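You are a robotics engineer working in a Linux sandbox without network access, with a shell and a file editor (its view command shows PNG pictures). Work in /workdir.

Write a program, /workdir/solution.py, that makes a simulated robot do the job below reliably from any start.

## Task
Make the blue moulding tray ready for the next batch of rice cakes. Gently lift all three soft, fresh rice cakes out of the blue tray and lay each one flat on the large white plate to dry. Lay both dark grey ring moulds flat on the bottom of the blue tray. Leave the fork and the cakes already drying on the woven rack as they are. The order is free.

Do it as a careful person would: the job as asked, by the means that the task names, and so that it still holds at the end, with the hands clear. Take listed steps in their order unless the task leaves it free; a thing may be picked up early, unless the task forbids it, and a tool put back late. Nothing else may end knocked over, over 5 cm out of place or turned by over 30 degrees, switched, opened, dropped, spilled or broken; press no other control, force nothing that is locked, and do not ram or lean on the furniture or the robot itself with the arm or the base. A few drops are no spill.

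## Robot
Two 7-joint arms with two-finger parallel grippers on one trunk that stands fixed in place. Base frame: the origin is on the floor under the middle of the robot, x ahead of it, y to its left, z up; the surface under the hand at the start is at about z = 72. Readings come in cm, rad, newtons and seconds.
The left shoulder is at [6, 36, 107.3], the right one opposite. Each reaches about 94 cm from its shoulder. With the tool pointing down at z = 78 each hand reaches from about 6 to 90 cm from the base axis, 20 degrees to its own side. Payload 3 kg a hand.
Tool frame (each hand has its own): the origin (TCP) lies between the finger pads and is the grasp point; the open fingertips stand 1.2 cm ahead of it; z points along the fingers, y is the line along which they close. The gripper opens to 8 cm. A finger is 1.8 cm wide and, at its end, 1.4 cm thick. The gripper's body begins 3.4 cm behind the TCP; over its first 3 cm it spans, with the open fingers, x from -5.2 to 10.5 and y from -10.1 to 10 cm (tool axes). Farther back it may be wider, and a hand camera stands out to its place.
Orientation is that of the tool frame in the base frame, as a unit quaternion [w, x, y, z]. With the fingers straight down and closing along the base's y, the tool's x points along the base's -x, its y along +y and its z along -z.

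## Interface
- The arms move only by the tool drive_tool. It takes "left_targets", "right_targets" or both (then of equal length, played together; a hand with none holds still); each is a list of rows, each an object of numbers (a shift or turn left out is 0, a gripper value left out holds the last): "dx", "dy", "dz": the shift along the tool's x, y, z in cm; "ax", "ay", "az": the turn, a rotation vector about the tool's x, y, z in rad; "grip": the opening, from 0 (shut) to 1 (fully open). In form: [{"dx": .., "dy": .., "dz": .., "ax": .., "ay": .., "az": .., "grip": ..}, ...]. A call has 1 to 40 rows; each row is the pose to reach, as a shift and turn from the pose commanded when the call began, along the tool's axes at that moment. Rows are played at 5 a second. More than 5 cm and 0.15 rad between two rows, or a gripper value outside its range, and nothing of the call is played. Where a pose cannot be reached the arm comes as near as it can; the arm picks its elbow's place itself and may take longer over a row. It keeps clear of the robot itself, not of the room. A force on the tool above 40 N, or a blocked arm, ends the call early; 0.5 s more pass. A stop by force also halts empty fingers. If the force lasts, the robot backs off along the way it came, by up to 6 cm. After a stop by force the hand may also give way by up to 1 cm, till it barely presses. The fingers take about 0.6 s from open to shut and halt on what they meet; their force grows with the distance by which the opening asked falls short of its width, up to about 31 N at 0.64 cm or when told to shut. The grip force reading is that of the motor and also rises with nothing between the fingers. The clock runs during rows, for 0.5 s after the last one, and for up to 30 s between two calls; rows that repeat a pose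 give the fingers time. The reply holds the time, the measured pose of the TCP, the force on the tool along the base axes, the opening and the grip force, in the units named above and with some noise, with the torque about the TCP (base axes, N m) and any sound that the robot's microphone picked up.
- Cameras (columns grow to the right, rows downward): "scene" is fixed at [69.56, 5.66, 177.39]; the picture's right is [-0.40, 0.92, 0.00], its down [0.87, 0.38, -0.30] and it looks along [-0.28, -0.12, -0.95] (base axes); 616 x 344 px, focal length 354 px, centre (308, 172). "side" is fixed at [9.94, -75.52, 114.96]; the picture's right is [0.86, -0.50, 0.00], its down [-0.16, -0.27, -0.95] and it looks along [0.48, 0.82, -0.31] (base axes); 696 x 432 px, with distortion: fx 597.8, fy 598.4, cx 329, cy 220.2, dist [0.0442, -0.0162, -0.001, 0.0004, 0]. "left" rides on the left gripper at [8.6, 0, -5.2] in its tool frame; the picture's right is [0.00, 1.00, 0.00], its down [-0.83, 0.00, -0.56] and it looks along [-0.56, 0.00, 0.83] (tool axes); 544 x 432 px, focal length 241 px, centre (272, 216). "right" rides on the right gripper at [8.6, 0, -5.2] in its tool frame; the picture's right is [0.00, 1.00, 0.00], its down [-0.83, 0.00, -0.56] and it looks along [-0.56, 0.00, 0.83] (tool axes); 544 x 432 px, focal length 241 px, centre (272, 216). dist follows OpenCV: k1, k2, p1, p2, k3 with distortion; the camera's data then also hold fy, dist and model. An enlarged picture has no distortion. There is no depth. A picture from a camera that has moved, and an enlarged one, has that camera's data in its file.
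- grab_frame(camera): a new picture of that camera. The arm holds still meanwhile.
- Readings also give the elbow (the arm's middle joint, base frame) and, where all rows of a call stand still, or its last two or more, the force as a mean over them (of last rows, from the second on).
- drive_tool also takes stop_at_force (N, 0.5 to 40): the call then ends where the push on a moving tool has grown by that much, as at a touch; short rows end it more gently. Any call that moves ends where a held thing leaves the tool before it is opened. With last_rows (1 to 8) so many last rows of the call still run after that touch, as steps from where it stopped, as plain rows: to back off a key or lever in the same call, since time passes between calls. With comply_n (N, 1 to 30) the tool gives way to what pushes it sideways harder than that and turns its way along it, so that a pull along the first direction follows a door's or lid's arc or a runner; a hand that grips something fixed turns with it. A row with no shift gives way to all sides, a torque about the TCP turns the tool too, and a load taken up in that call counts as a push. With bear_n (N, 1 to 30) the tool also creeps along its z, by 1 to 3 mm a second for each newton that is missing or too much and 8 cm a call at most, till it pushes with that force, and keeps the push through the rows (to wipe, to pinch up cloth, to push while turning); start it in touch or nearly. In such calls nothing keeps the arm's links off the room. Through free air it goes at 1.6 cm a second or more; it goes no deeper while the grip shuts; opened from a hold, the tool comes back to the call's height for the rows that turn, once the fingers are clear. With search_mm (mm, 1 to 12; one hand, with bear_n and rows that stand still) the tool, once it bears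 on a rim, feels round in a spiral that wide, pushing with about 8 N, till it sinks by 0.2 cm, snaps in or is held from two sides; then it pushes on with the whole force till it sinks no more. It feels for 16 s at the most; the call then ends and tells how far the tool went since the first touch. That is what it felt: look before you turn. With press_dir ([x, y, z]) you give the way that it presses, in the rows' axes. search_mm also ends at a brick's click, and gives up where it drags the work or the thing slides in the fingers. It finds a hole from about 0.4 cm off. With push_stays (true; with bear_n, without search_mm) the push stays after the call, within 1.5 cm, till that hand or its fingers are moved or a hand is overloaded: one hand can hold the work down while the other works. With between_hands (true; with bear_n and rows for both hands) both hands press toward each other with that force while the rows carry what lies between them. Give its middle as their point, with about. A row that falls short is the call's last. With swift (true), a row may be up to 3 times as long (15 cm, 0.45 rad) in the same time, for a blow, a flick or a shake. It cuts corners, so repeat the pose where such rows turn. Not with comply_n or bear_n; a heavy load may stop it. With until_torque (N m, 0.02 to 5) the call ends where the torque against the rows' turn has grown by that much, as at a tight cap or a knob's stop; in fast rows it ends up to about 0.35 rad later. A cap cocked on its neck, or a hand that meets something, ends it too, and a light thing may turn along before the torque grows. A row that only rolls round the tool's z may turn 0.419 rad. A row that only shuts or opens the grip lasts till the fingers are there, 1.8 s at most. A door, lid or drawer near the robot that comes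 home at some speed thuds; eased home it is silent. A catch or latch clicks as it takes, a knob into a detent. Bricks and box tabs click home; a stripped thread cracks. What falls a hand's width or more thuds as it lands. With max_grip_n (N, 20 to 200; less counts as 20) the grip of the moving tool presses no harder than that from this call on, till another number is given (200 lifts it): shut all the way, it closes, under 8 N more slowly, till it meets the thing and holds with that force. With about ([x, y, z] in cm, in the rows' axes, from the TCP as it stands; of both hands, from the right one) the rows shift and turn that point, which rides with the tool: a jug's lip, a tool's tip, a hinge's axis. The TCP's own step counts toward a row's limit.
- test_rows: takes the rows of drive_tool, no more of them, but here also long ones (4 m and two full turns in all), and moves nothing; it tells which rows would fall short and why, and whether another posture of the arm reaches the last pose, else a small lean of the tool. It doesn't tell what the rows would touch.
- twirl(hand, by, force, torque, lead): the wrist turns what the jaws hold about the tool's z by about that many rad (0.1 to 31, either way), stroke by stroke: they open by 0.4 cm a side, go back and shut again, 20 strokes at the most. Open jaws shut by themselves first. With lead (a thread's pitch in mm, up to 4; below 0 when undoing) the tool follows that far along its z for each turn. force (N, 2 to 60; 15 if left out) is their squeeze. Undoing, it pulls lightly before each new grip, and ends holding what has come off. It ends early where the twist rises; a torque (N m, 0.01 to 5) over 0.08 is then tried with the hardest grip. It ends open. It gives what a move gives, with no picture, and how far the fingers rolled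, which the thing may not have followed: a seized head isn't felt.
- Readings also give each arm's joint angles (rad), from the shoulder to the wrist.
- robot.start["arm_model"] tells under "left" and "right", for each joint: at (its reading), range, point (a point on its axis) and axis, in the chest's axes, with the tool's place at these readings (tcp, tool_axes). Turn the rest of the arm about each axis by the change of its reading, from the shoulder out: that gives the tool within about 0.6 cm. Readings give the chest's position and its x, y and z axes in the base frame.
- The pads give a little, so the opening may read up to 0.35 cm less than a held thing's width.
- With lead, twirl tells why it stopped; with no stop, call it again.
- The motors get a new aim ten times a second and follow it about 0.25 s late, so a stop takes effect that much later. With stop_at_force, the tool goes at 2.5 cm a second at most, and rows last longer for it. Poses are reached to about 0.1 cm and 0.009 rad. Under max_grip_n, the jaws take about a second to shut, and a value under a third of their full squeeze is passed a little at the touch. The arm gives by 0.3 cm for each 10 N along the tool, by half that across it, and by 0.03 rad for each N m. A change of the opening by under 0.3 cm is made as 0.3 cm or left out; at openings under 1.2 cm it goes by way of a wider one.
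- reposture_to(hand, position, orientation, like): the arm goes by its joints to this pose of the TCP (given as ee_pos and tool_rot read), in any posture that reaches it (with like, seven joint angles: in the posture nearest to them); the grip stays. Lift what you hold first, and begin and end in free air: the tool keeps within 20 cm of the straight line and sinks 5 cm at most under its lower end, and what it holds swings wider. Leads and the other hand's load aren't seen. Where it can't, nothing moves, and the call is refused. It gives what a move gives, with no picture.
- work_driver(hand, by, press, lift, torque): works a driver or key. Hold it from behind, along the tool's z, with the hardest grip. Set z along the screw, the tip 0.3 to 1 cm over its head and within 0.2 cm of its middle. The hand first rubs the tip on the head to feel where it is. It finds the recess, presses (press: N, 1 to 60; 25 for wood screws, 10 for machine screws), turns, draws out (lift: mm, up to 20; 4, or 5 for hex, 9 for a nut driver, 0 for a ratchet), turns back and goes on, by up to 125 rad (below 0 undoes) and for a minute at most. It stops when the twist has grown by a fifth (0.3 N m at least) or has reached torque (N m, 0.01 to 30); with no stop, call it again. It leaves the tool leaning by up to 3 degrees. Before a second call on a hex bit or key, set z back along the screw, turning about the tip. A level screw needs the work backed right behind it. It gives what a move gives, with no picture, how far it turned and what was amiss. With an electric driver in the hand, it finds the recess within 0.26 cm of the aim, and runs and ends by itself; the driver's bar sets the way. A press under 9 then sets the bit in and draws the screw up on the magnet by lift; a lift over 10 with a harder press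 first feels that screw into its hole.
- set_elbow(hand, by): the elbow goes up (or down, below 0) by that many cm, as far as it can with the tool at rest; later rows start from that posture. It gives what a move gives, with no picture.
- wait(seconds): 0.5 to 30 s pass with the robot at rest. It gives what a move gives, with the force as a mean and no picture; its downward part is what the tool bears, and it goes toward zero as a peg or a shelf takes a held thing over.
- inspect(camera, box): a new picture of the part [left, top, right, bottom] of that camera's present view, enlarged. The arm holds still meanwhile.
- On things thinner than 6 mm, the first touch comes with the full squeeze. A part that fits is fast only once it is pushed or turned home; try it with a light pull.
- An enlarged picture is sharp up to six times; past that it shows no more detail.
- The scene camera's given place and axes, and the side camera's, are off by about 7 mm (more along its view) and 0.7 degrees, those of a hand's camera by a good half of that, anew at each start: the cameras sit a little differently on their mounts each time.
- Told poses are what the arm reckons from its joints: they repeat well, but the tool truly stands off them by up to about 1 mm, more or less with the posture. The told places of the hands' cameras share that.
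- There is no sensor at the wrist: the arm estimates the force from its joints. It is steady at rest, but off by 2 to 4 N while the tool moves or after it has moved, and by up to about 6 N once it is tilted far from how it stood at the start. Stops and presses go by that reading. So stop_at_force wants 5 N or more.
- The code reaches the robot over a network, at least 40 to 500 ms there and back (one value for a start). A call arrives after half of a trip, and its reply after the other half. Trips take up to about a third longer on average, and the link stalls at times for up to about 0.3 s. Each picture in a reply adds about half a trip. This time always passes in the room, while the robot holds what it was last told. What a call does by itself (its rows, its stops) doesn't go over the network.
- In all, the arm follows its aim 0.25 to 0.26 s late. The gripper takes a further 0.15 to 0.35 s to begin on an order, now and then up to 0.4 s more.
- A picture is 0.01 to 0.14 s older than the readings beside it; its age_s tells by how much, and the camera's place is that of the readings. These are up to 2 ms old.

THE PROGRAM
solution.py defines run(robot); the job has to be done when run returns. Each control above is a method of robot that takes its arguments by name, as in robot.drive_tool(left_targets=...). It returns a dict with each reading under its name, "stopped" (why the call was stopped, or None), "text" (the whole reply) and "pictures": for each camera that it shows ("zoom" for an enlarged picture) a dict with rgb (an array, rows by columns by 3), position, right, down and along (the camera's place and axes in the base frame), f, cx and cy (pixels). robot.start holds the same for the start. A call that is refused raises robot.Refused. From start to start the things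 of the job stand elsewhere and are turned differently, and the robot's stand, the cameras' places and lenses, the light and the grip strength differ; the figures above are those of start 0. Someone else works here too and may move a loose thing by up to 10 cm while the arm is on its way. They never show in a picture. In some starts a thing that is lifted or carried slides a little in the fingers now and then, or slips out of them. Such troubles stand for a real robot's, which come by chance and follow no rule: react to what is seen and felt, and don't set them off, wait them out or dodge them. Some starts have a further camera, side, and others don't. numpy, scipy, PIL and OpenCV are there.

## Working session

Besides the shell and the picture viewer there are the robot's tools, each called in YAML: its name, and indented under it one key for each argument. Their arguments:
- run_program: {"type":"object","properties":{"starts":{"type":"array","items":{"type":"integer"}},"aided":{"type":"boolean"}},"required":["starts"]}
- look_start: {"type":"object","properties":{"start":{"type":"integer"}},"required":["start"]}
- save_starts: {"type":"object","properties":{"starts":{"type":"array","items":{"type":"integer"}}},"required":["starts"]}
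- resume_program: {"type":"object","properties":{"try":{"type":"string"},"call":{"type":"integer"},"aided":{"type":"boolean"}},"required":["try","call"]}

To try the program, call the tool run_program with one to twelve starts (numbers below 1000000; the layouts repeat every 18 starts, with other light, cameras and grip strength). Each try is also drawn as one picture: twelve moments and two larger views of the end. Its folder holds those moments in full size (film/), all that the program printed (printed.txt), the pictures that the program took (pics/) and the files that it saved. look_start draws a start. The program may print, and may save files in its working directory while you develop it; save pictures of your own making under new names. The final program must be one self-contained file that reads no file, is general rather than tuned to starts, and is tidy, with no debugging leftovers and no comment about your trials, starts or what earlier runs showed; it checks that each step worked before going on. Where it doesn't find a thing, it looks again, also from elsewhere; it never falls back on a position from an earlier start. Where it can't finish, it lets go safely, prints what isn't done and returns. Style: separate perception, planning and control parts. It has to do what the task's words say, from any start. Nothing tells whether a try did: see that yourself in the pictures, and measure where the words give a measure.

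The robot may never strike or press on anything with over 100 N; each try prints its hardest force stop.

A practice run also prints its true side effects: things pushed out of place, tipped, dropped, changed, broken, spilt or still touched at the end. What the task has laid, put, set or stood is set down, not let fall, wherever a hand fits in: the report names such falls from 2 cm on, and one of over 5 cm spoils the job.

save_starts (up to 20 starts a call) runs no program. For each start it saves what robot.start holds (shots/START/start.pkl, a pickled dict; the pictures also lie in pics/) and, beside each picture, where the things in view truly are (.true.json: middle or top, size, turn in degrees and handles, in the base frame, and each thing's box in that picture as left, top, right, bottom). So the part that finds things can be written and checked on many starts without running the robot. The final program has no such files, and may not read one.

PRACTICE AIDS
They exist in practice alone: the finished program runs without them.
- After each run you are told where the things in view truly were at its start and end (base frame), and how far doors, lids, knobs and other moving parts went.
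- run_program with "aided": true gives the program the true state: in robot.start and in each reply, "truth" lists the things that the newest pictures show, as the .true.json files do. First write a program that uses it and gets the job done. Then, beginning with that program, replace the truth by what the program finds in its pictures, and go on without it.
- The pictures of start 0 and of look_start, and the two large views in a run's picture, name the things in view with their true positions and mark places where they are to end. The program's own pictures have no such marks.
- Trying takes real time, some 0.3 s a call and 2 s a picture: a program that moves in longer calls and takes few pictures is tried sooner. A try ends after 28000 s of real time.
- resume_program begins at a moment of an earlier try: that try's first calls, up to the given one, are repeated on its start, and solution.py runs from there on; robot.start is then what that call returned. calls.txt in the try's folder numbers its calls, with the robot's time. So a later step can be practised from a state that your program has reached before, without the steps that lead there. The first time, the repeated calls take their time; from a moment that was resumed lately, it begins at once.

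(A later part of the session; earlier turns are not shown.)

```bash
cd /workdir; for d in runs/063_*; do echo $d; cat $d/log.txt; done
```

```text
runs/063_start164
two 4.51 4.0 t1.3 4.0 4.0 | 4.51 4.0 t1.3 4.0 4.0 | 4.51 4.0 t1.3 4.0 4.0 | 4.51 4.0 t1.3 4.0 4.0 | 4.51 4.0 t1.2 4.0 4.0 | 4.51 4.0 t1.3 4.0 4.0
one 4.0 t1.5 4.0 4.0 | 4.0 t1.5 4.0 4.0 | 4.0 t1.3 4.0 4.0 | 4.0 t1.4 4.0 4.0 | 4.0 t1.5 4.0 4.0 | 4.0 t1.4 4.0 4.0
one_nowait 4.0 t1.6 4.0 4.0 | 4.0 t1.6 4.0 4.0 | 4.0 t1.5 4.0 4.0 | 4.0 t1.6 4.0 4.0 | 4.0 t1.6 4.0 4.0 | 4.0 t1.6 4.0 4.0
two_nowait 4.51 4.0 t1.5 4.0 4.0 | 4.51 4.0 t1.6 4.0 4.0 | 4.51 4.0 t1.6 4.0 4.0 | 4.51 4.0 t1.6 4.0 4.0 | 4.51 4.0 t1.5 4.0 4.0 | 4.51 4.0 t1.6 4.0 4.0
runs/063_start165
two 4.5 4.0 t1.3 4.0 4.0 | 4.5 4.0 t1.3 4.0 4.0 | 4.5 4.0 t1.3 4.0 4.0 | 4.5 4.0 t1.1 4.0 4.0 | 4.5 4.0 t1.2 4.0 4.0 | 4.5 4.0 t1.3 4.0 4.0
one 4.0 t1.2 4.0 4.0 | 4.0 t1.4 4.0 4.0 | 4.0 t1.7 4.0 4.0 | 4.0 t1.4 4.0 4.0 | 4.0 t1.3 4.0 4.0 | 4.0 t1.4 4.0 4.0
one_nowait 4.0 t1.4 4.0 4.0 | 4.0 t1.4 4.0 4.0 | 4.0 t1.5 4.0 4.0 | 4.0 t1.4 4.0 4.0 | 4.0 t1.5 4.0 4.0 | 4.0 t1.4 4.0 4.0
two_nowait 4.5 4.0 t1.4 4.0 4.0 | 4.5 4.0 t1.4 4.0 4.0 | 4.5 4.0 t1.4 4.0 4.0 | 4.5 4.0 t1.4 4.0 4.0 | 4.5 4.0 t1.5 4.0 4.0 | 4.5 4.0 t1.4 4.0 4.0
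runs/063_start167
two 4.5 4.0 t1.2 4.0 4.0 | 4.5 4.0 t1.2 4.0 4.0 | 4.5 4.0 t1.3 4.0 4.0 | 4.5 4.0 t1.2 4.0 4.0 | 4.5 4.0 t1.0 4.0 4.0 | 4.5 4.0 t1.1 4.0 4.0
one 4.0 t1.2 4.0 4.0 | 4.0 t1.2 4.0 4.0 | 4.0 t1.6 4.0 4.0 | 4.0 t1.2 4.0 4.0 | 4.0 t1.2 4.0 4.0 | 4.0 t1.2 4.0 4.0
one_nowait 4.0 t1.3 4.0 4.0 | 4.0 t1.3 4.0 4.0 | 4.0 t1.3 4.0 4.0 | 4.0 t1.4 4.0 4.0 | 4.0 t1.3 4.0 4.0 | 4.0 t1.3 4.0 4.0
two_nowait 4.5 4.0 t1.3 4.0 4.0 | 4.5 4.0 t1.3 4.0 4.0 | 4.5 4.0 t1.3 4.0 4.0 | 4.5 4.0 t1.3 4.0 4.0 | 4.5 4.0 t1.4 4.0 4.0 | 4.5 4.0 t1.3 4.0 4.0
runs/063_start98
two 4.51 4.0 t1.4 4.0 4.0 | 4.51 4.0 t1.3 4.0 4.0 | 4.51 4.0 t1.4 4.0 4.0 | 4.51 4.0 t1.1 4.0 4.0 | 4.51 4.0 t1.4 4.0 4.0 | 4.51 4.0 t1.4 4.0 4.0
one 4.0 t1.4 4.0 4.0 | 4.0 t1.4 4.0 4.0 | 4.0 t1.5 4.0 4.0 | 4.0 t1.4 4.0 4.0 | 4.0 t1.5 4.0 4.0 | 4.0 t1.4 4.0 4.0
one_nowait 4.0 t1.5 4.0 4.0 | 4.0 t1.5 4.0 4.0 | 4.0 t1.4 4.0 4.0 | 4.0 t1.5 4.0 4.0 | 4.0 t1.5 4.0 4.0 | 4.0 t1.5 4.0 4.0
two_nowait 4.51 4.0 t1.4 4.0 4.0 | 4.51 4.0 t1.4 4.0 4.0 | 4.51 4.0 t1.4 4.0 4.0 | 4.51 4.0 t1.5 4.0 4.0 | 4.51 4.0 t1.4 4.0 4.0 | 4.51 4.0 t1.5 4.0 4.0
```

```bash
cd /workdir; ls; ls src dev; wc -l src/*; cat src/a_head.py
```

```text
dev
pics
runs
shots
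solution.py
src
src_flip
src_v1
src_v2
src_v3
src_v4
src_v5
src_v5_before
src_v6
src_v7
start0
dev:
build.sh
callof.sh
dry.pkl
dry.py
ed.py
ev2.py
ev_appr.py
ev_cakes.py
ev_close.py
ev_held.py
ev_plate.py
ev_rack.py
ev_scene.py
ev_under.py
ev_under2.py
ev_under3.py
ev_wb.py
ev_wb2.py
exp_a.py
exp_ab.py
exp_b.py
exp_body.py
exp_close.py
exp_crush.py
exp_dent.py
exp_flip.py
exp_grip.py
exp_hold.py
exp_lift.py
exp_one.py
exp_tilt.py
exp_trace.py
exp_trace2.py
far.py
fault.py
fault2.py
fault3.py
geo.py
hook.py
lib.py
lift_stats.py
lift_table.py
lifts.py
low_data.py
m.png
m2.png
mont.py
only_plate.py
ov.py
ov0.png
ov1.png
ov2.png
pics.py
rp.py
sh.py
sub.py
sum.py
t1.py
t2.py
t3.py
t4.py
t5.py
t6.py
t7.py
t8.py
t9.py
tc.py
tcol.py
tfit.py
tp.py
tq.py
tr.py

src:
a_head.py
b_perception.py
c_planning.py
d_control.py
e_job.py
  206 src/a_head.py
  493 src/b_perception.py
  290 src/c_planning.py
  110 src/d_control.py
  276 src/e_job.py
 1375 total
"""Move the three fresh rice cakes from the blue tray to the white plate, then lay the two
ring moulds in the tray.

Lengths are in cm, angles in rad, places in the robot's base frame. The parts are:
perception (pictures to things), planning (things to hand poses), control (hand poses to
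robot calls) and the job, which surveys, moves one thing and surveys again till all is done.
"""
from contextlib import suppress
from dataclasses import dataclass, field, replace
from itertools import combinations, product

import cv2
import numpy as np
from scipy.optimize import minimize
from scipy.spatial.transform import Rotation


@dataclass(frozen=True)
class Kind:
    """A kind of thing to be moved. Its outline shows at the height of its waist. Approach and
    release are openings of the hand; gap is the room left under the fingers as they let go."""
    name: str
    count: int
    destination: str
    radius: float
    height: float
    waist: float
    approach: float
    release: float
    gap: float


CAKE = Kind("rice cake", 3, "plate", radius=2.5, height=1.7, waist=0.65,
            approach=6.4, release=5.3, gap=0.5)
RING = Kind("ring mould", 2, "tray", radius=2.95, height=1.2, waist=0.6,
            approach=7.4, release=7.0, gap=0.2)
RING_WALL = 0.35
# How much lower a ring may hang once it has tilted in the fingers.
RING_DROOP = 1.8
# A cake is too soft to be felt, so it is held by a set opening that only just carries it,
# and by narrower ones in later attempts.
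CAKE_HOLDS = (4.05, 3.9, 3.6)

# What the things lie on.
RACK_Z = 72.0
PLATE_RADIUS, PLATE_WELL, PLATE_SHOULDER = 13.55, 6.7, 8.8
PLATE_FLOOR_Z, PLATE_SHOULDER_Z, PLATE_RIM_Z = 72.8, 74.25, 74.8
TRAY_HALF, TRAY_CORNER = np.array([18.15, 14.0]), 3.0
TRAY_FLOOR_Z, TRAY_RIM_Z = 72.35, 77.25
TRAY_RIM_WIDTH, TRAY_WALL_INSET = 1.3, 3.2

# The robot. The hand's measures are in its tool frame.
SIDES = {"left": 1, "right": -1}
SHOULDER = np.array([6.0, 36.0, 107.3])
WRIST_REACH, WRIST_BACK, WRIST_ASIDE = (26.0, 71.3), 20.73, 8.8
WRIST_TURN, WRIST_TURN_MIDDLE = 2.65, np.pi / 4
FULL_OPENING = 8.0
LINK_COLOUR = np.array([0.96, 1.0, 1.04])
CAMERA_PLACE = np.array([8.645, 0.0, -5.22])
CAMERA_AXES = np.array([[0.0, 1.0, 0.0], [-0.8271, 0.0, -0.562], [-0.562, 0.0, 0.8271]])


class StepFailed(Exception):
    """A step did not have its effect. The job looks again and goes on from what it sees."""


class NoRoom(StepFailed):
    """There is no place to lay a thing down."""


def unit(angle):
    return np.stack([np.cos(angle), np.sin(angle)], -1)


def circle(count):
    return unit(np.arange(count) * 2 * np.pi / count)


def grid(centre, half, step):
    ticks = np.arange(-half, half + step / 2, step)
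    return np.stack(np.meshgrid(centre[0] + ticks, centre[1] + ticks, indexing="ij"), -1)


def at_height(xy, z):
    xy = np.asarray(xy, float)
    return np.concatenate([xy, np.broadcast_to(z, xy.shape[:-1])[..., None]], -1)


def distance(a, b):
    """Horizontal distance."""
    return np.linalg.norm(np.asarray(a)[..., :2] - np.asarray(b)[..., :2], axis=-1)


@dataclass
class Tray:
    xy: np.ndarray
    yaw: float
    rim_z = TRAY_RIM_Z
    floor_inset = TRAY_WALL_INSET

    @property
    def axes(self):
        return np.array([unit(self.yaw), unit(self.yaw + np.pi / 2)])

    def inset(self, xy):
        """How far points lie inside the outer edge (below 0: outside)."""
        beyond = np.abs((np.asarray(xy) - self.xy) @ self.axes.T) - (TRAY_HALF - TRAY_CORNER)
        return (TRAY_CORNER - np.linalg.norm(np.maximum(beyond, 0), axis=-1)
                - np.minimum(beyond.max(-1), 0))

    def height(self, xy):
        return np.interp(self.inset(xy), [TRAY_RIM_WIDTH, TRAY_WALL_INSET],
                         [TRAY_RIM_Z, TRAY_FLOOR_Z])

    def outline(self):
        """Points along the four straight outer edges, and their outward normals."""
        points, normals = [], []
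        for axis, sign in product((0, 1), (1, -1)):
            length = TRAY_HALF[1 - axis] - TRAY_CORNER
            for along in np.arange(-length, length, 0.7):
                normals.append(sign * self.axes[axis])
                points.append(self.xy + normals[-1] * TRAY_HALF[axis]
                              + along * self.axes[1 - axis])
        return np.array(points), np.array(normals)


@dataclass
class Plate:
    xy: np.ndarray
    rim_z = PLATE_RIM_Z
    floor_inset = PLATE_RADIUS - PLATE_WELL

    def inset(self, xy):
        """How far points lie inside the outer edge (below 0: outside)."""
        return PLATE_RADIUS - distance(xy, self.xy)

    def height(self, xy):
        return np.interp(distance(xy, self.xy), [PLATE_WELL, PLATE_SHOULDER, PLATE_RADIUS],
                         [PLATE_FLOOR_Z, PLATE_SHOULDER_Z, PLATE_RIM_Z])


@dataclass(eq=False)
class Thing:
    """A cake or a ring on a support ("tray", "plate" or "rack"), whose height there is ground.
    Its match is the share of its outline that was seen."""
    kind: Kind
    support: str
    xy: np.ndarray
    ground: float
    match: float = 0.0

    def among(self, things):
        """Whether one of these things lies at the same place."""
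        return any(distance(self.xy, other.xy) < 2 for other in things)


@dataclass
class Scene:
    """What is known of the work place. Dishes are the tray and the plate, by name. To be left
    alone are the clutter in the tray (its top points) and the drying cakes (their middles)."""
    dishes: dict = field(default_factory=dict)
    things: list = field(default_factory=list)
    clutter: np.ndarray = field(default_factory=lambda: np.zeros((0, 3)))
    drying: list = field(default_factory=list)

    def of_kind(self, kind):
        return [thing for thing in self.things if thing.kind is kind]

    def on(self, support):
        return [thing for thing in self.things if thing.support == support]

    def without(self, thing):
        return replace(self, things=[other for other in self.things if other is not thing])

    def ground(self, support, xy):
        return RACK_Z if support == "rack" else float(self.dishes[support].height(xy))

    def covers(self, thing):
        """Whether the rim of a dish reaches over a thing that lies beside it."""
        return any(dish.inset(thing.xy) > -thing.kind.radius
                   for name, dish in self.dishes.items() if name != thing.support)

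    def add(self, things):
        """Take in newly seen things; each replaces what was known at its place."""
        self.things = things + [old for old in self.things if not old.among(things)]

    def keep_best_seen(self):
        """Keep no more things of each kind than there are."""
        self.things = [thing for kind in (CAKE, RING) for thing in
                       sorted(self.of_kind(kind), key=lambda thing: -thing.match)[:kind.count]]

    def trim_drying(self):
        """No drying cake lies where one of the things does."""
        self.drying = [place for place in self.drying if all(
            distance(place, thing.xy) > thing.kind.radius + 1.5 for thing in self.things)]

    def move_dish(self, name, dish):
        """Take in the new place of a dish. What lies in it has gone along."""
        shift = dish.xy - self.dishes[name].xy
        self.dishes[name] = dish
        for thing in self.on(name):
            thing.xy = thing.xy + shift
        if name == "tray":
            self.clutter = self.clutter + at_height(shift, 0)
```

```bash
cd /workdir; cat src/d_control.py src/e_job.py
```

```text
# ------------------------------------------------------------------------------- control

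FREE, LOADED, CAREFUL, CREEP = (4.0, 0.13), (1.8, 0.1), (0.5, 0.03), (0.15, 0.03)
ROWS_PER_CALL, TURN_PER_CALL = 40, 2.6
TOUCH_FORCE, BUMP_FORCE, GRIP_FORCE = 5, 10, 20
WOUND_UP = 1.5


def tool_row(start, pose):
    """A pose as a shift and a turn along the tool's axes at the start."""
    into_tool = rotation(start.angles).T
    shift = into_tool @ (pose.position - start.position)
    turn = Rotation.from_matrix(into_tool @ rotation(pose.angles)).as_rotvec()
    return dict(zip(("dx", "dy", "dz", "ax", "ay", "az"), map(float, [*shift, *turn])))


class Arm:
    """One arm with its gripper and its camera. Paces are (cm, rad) for each row."""

    def __init__(self, robot, side):
        self.robot, self.side, self.readings = robot, side, robot.start
        first = robot.start["pictures"][side]
        self.mount_errors = [measure_mount_error(first, self.opening)]
        self.colour_gains = measure_colour_gains(first, self.opening, self.mount_error)
        self.load = None

    @property
    def pose(self):
        position = np.array(self.readings[f"{self.side}_ee_pos"], float)
        turn = Rotation.from_quat(np.roll(self.readings[f"{self.side}_tool_rot"], -1)).as_matrix()
        angles = Rotation.from_matrix(turn * [-1, 1, -1]).as_euler("ZYX") * [1, -1, 1]
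        middle = middle_heading(self.side, position)
        angles[0] = middle + (angles[0] - middle + np.pi) % (2 * np.pi) - np.pi
        return Pose(position, angles)

    @property
    def opening(self):
        return self.readings[f"{self.side}_width"]

    @property
    def mount_error(self):
        """The best of the measurements of the camera's mount."""
        return max(self.mount_errors, key=lambda entry: entry[1])[0]

    def look(self):
        picture = self.robot.grab_frame(camera=self.side)["pictures"][self.side]
        if self.opening > FULL_OPENING - 0.15 and len(self.mount_errors) < 5:
            self.mount_errors.append(measure_mount_error(picture, FULL_OPENING))
        return View(picture, self.mount_error, self.colour_gains, self.opening,
                    self.load is not None)

    def _drive(self, rows, **options):
        self.readings = self.robot.drive_tool(**{f"{self.side}_targets": rows}, **options)
        return not self.readings["stopped"]

    def is_at(self, pose):
        return (np.linalg.norm(self.pose.position - pose.position) < 1.0
                and np.abs(self.pose.angles - pose.angles).sum() < 0.1)

    def follow(self, poses, pace, **options):
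        """Go through the poses. False if the hand was stopped or fell short."""
        path = eased_path([self.pose, *poses], *pace)
        while path:
            start, leg = self.pose, [path.pop(0)]
            while (path and len(leg) < ROWS_PER_CALL
                   and np.abs(path[0].angles - start.angles).sum() < TURN_PER_CALL):
                leg.append(path.pop(0))
            if not (self._drive([tool_row(start, pose) for pose in leg], **options)
                    and self.is_at(leg[-1])):
                return False
        return True

    def travel(self, goal):
        """Go to a pose, or above it if it lies under the carrying height. Whether it got there."""
        return self.follow(route(self.side, self.pose.aloft(self.load), goal.aloft(self.load)),
                           LOADED if self.load else FREE)

    def unwind(self):
        """If the arm has wound itself up, take a posture like its first. For free air only."""
        first, now = (readings[f"{self.side}_joint angles"]
                      for readings in (self.robot.start, self.readings))
        if np.abs(np.subtract(now, first))[:3].max() > WOUND_UP:
            with suppress(self.robot.Refused):
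                self.readings = self.robot.reposture_to(
                    hand=self.side, position=self.readings[f"{self.side}_ee_pos"],
                    orientation=self.readings[f"{self.side}_tool_rot"], like=first)

    def rise(self, by):
        return self.follow([self.pose.raised(by)], CAREFUL)

    def descend(self, goal, beyond, tolerance):
        """Lower the hand to a pose, or by so much beyond it, unless it touches something first.
        A touch more than the tolerance above the pose is tried once more. Gives the height left."""
        self.follow([goal.raised(tolerance + 0.6)], CAREFUL, stop_at_force=BUMP_FORCE)
        for _ in range(2):
            self.follow([goal.raised(-beyond)], CREEP, stop_at_force=TOUCH_FORCE)
            height = self.pose.position[2] - goal.position[2]
            if height < tolerance:
                break
        return height

    def set_opening(self, width, **options):
        """Open or close the fingers; the order is repeated if they fall short of it."""
        way = np.sign(width - self.opening)
        for _ in range(2):
            self._drive([{"grip": width / FULL_OPENING}], **options)
            if width == 0 or way * (width - self.opening) < 0.2:
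                return


# ----------------------------------------------------------------------------------- job

FIRST_LOOKS = [((55, -3), -0.1), ((35, -5), -0.35)]
FURTHER_LOOKS = [((62, -14), -0.1), ((35, 7), -0.35), ((35, -17), -0.35), ((26, -5), -0.45),
                 ((60, 14), -0.2), ((48, -5), -0.45), ((35, -3), -0.35)]
LOOK_AHEAD = {"tray": 0.0, "plate": 15.0}
ATTEMPTS_PER_THING, ATTEMPTS_IN_ALL = 4, 24


class Job:
    def __init__(self, robot):
        self.arms = {side: Arm(robot, side) for side in SIDES}
        self.arm = self.arms["left"]
        self.scene = Scene()
        self.drying = None
        self.balks = []
        self.attempts = []
        self.before_loss = None
        self.to_lay_anew = []
        self.overturned = False

    def park(self):
        self.arm.travel(park_pose(self.arm.side))
        self.arm.unwind()

    def use(self, side):
        """Work with this arm; the other one is parked first."""
        if side != self.arm.side:
            self.park()
            self.arm = self.arms[side]

    def survey(self):
        """Look over the whole work place, from further places while something is missing."""
        views, earlier = [], self.scene
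        looks = sorted(FIRST_LOOKS, key=lambda look: distance(look[0], self.arm.pose.position))
        for xy, pitch in looks + FURTHER_LOOKS:
            pose = camera_pose(xy, pitch)
            if not reachable(self.arm.side, pose.position, pose.angles):
                self.use(nearer_side(xy))
            self.arm.travel(pose)
            views.append(self.arm.look())
            self.arm.unwind()
            if len(views) >= len(FIRST_LOOKS):
                self.scene = read_scene(views)
                add_covered_rings(self.scene, earlier)
                if not missing(self.scene):
                    break
        if self.drying is None:
            self.drying = self.scene.drying
        elif missing(self.scene) == [CAKE.name]:
            add_stray_cakes(views, self.scene, self.drying)
        if self.before_loss is not None:
            self.to_lay_anew += [thing for thing in self.scene.things
                                 if not thing.among(self.before_loss)]
            self.before_loss = None

    def waiting(self):
        """The things still to be laid, with those that have fallen or leave others no room."""
        return [thing for thing in self.scene.things if thing.kind.destination in self.scene.dishes
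                and (thing.among(self.to_lay_anew) or not lies_well(self.scene, thing))]

    def attempts_on(self, thing):
        return sum(other.kind is thing.kind and other.among([thing]) for other in self.attempts)

    def grasp_for(self, thing, heading):
        pose, _ = plan_grasp(self.scene, thing, self.arm.side, heading, self.balks)
        if pose is None:
            raise StepFailed(f"there is no way to take the {thing.kind.name}")
        return pose

    def approach(self, thing):
        """Bring the hand above a thing and look closely. Gives the thing as seen, and the grasp,
        which is turned as nearly as may be like the hand that will lay it down."""
        self.use(side_for(self.scene, thing))
        set_down = plan_set_down(self.scene.without(thing), thing.kind, self.arm.side,
                                 (0, 0, 0), self.balks)
        pose = self.grasp_for(thing, set_down.angles[0])
        for _ in range(3):
            self.go_above(pose)
            hover = pose
            in_sight = observe(self.arm.look(), self.scene, thing.support, [thing.kind])
            seen = next((other for other in in_sight if other.among([thing])),
                        thing if self.scene.covers(thing) else None)
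            if seen is None:
                self.balks.append(hover)
                raise StepFailed(f"the {thing.kind.name} is not where it was")
            thing, pose = seen, self.grasp_for(seen, hover.angles[0])
            if np.abs(pose.angles - hover.angles).sum() < 0.5:
                break
        return thing, pose

    def go_above(self, pose):
        if not self.arm.travel(pose):
            self.balks.append(pose)
            raise StepFailed(f"the {self.arm.side} hand did not get to where it was sent")

    def lower(self, pose, beyond, tolerance):
        """Lower the hand to a pose. False if it met something on its way down. A ring that has
        tilted in the fingers touches early, which will do: it tips flat as it is let go."""
        droop = RING_DROOP if self.arm.load is RING else 0
        if self.arm.descend(pose, beyond, tolerance) > tolerance + droop:
            self.balks.append(pose)
            self.arm.rise(2.5)
            return False
        return True

    def lift_cake(self, cake):
        """Close on a cake and raise it a little. Whether it comes along."""
        arm = self.arm
        hold = CAKE_HOLDS[np.clip(self.attempts_on(cake), 1, len(CAKE_HOLDS)) - 1]
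        arm.set_opening(hold + 0.45)
        arm.set_opening(hold)
        arm.rise(1.2)
        before = arm.look()
        arm.rise(0.7)
        after = arm.look()
        held = shows_rice(after) and cake_slide(before, after, least_likeness=0.55) < 0.35
        self.overturned |= held and shows_underside(after)
        return held

    def lift_ring(self, ring):
        """Close on a ring, draw it out from under any rim and raise it a little. Whether it is
        held across its middle; if not, whatever the fingers have is lowered again."""
        arm = self.arm
        central = distance(arm.pose.position, ring.xy) < 1.1
        arm.rise(RING.gap)
        arm.set_opening(0, max_grip_n=GRIP_FORCE)
        free = arm.pose.moved(at_height(way_out(self.scene, ring), 0))
        arm.follow([arm.pose.raised(0.3), free.raised(0.3), free.raised(1.5 if central else 0.3)],
                   CAREFUL)
        if central and arm.opening > 2 * RING.radius - 0.8:
            return True
        arm.follow([free], CREEP, stop_at_force=TOUCH_FORCE)
        return False

    def take(self, thing, pose):
        """Grip a thing with the fingertips on the ground beside it."""
        self.arm.set_opening(thing.kind.approach)
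        self.go_above(pose)
        if not self.lower(pose, beyond=0.7, tolerance=0.6):
            raise StepFailed("the hand met something on its way down")
        self.scene.things.remove(thing)
        self.arm.load = thing.kind
        if not (self.lift_cake(thing) if thing.kind is CAKE else self.lift_ring(thing)):
            self.balks.append(pose)
            raise StepFailed(f"the {thing.kind.name} is not held well enough to be carried")
        self.to_lay_anew = [other for other in self.to_lay_anew if not other.among([thing])]

    def carry_to(self, pose):
        """Carry the load to a pose and look from there; None if the hand did not get there."""
        arm, kind = self.arm, self.arm.load
        arrived = arm.travel(pose)
        view = arm.look()
        if not (shows_rice(view) if kind is CAKE else arm.opening > RING.radius):
            arm.load = None
            raise StepFailed(f"the {kind.name} slipped out of the hand")
        return view if arrived else None

    def find_again(self, name):
        """Look for a dish with the load in the hand. Whether it has moved."""
        known = self.scene.dishes[name]
        looks = sorted(FIRST_LOOKS + FURTHER_LOOKS,
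                       key=lambda look: distance(look[0], known.xy - [LOOK_AHEAD[name], 0]))
        for pose in [self.arm.pose.aloft().raised(12)] + [camera_pose(*look) for look in looks]:
            view = reachable(self.arm.side, pose.position, pose.angles) and self.carry_to(pose)
            dish = view and FIND_DISH[name](view)
            if dish:
                self.scene.move_dish(name, dish)
                observe(view, self.scene, name, (CAKE, RING))
                return distance(dish.xy, known.xy) > 1
        raise StepFailed(f"the {name} is not to be found")

    def bring_near(self, pose, from_above):
        """Lower the load till it is just short of a pose, and look from there. It must still sit
        in the fingers as it did in the view from above."""
        arm, kind = self.arm, self.arm.load
        self.go_above(pose)
        arm.follow([pose.raised(2.0)], CAREFUL, stop_at_force=BUMP_FORCE)
        view = arm.look()
        slipped = cake_slide(from_above, view) > 0.6 if kind is CAKE else arm.opening < RING.radius
        if slipped:
            self.let_go()
            raise StepFailed(f"the {kind.name} slipped on its way down")
        return view

    def bring_down(self, like):
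        """Carry the load to its destination and lower it to the floor. Seen from above, and again
        from just short of the floor, the dish must be in its place; if not, it is looked for."""
        kind, name, sure = self.arm.load, self.arm.load.destination, False
        beyond, tolerance = (0, 0.15) if kind is CAKE else (0.9, 1.2)
        for _ in range(6):
            hover = plan_set_down(self.scene, kind, self.arm.side, like, self.balks)
            view = self.carry_to(hover)
            if view is None:
                self.balks.append(hover)
                continue
            stays = sure or DISH_STAYS[name](view, self.scene.dishes[name])
            if stays:
                observe(view, self.scene, name, [kind])
                like = (hover.angles[0], *like[1:])
                pose = plan_set_down(self.scene, kind, self.arm.side, like, self.balks)
                view = self.bring_near(pose, view)
                stays = sure or DISH_STAYS[name](view, self.scene.dishes[name])
            if stays and self.lower(pose, beyond, tolerance):
                return
            sure = not stays and not self.find_again(name)
        raise StepFailed(f"the {kind.name} could not be brought to the {name}")

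    def put_back(self, pose):
        """Lower the load where it was taken, once the hand is above that place."""
        if self.arm.load and any(self.arm.travel(pose) for _ in range(2)):
            self.arm.descend(pose, beyond=0.7, tolerance=0.6)

    def let_go(self):
        """Open the hand where it is, and raise it."""
        arm = self.arm
        if arm.load:
            arm.set_opening(arm.load.release)
            arm.load = None
        arm.follow([arm.pose.raised(2.5)], CAREFUL)
        arm.follow([arm.pose.aloft()], LOADED)
        arm.set_opening(FULL_OPENING)

    def transfer(self, thing):
        """Move a thing to its destination. If that fails, it is put back."""
        thing, pose = self.approach(thing)
        if thing not in self.waiting():
            return
        try:
            self.take(thing, pose)
            self.before_loss = list(self.scene.things)
            try:
                self.bring_down(pose.angles)
            except StepFailed:
                self.put_back(pose)
                raise
        finally:
            self.let_go()
        self.before_loss = None

    def work(self):
        """Survey and move one thing, in turns. Each survey also checks the move before it: what
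        does not lie well is taken again."""
        self.use("right")
        while True:
            self.survey()
            waiting = [thing for thing in self.waiting()
                       if self.attempts_on(thing) < ATTEMPTS_PER_THING]
            if not waiting or len(self.attempts) == ATTEMPTS_IN_ALL:
                return
            thing = next_in_turn(self.scene, waiting, self.to_lay_anew, self.balks)
            self.attempts.append(thing)
            try:
                self.transfer(thing)
            except StepFailed as failure:
                print(f"Looking again: {failure}.")
                if isinstance(failure, NoRoom):
                    self.to_lay_anew += self.scene.on(thing.kind.destination)

    def shortcomings(self):
        return ([f"{name} not found" for name in missing(self.scene)]
                + [f"a {thing.kind.name} does not lie well in the {thing.kind.destination}"
                   for thing in self.scene.things if not lies_well(self.scene, thing)]
                + (["a rice cake lies upside down"] if self.overturned else []))


def run(robot):
    job = Job(robot)
    for step in (job.work, job.park):
        try:
            step()
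        except robot.Refused as refusal:
            print(f"Stopped: {refusal}.")
    shortcomings = job.shortcomings()
    print("Not done: " + "; ".join(shortcomings) + "." if shortcomings else
          "Done: the cakes lie on the plate and the rings in the tray.")
```

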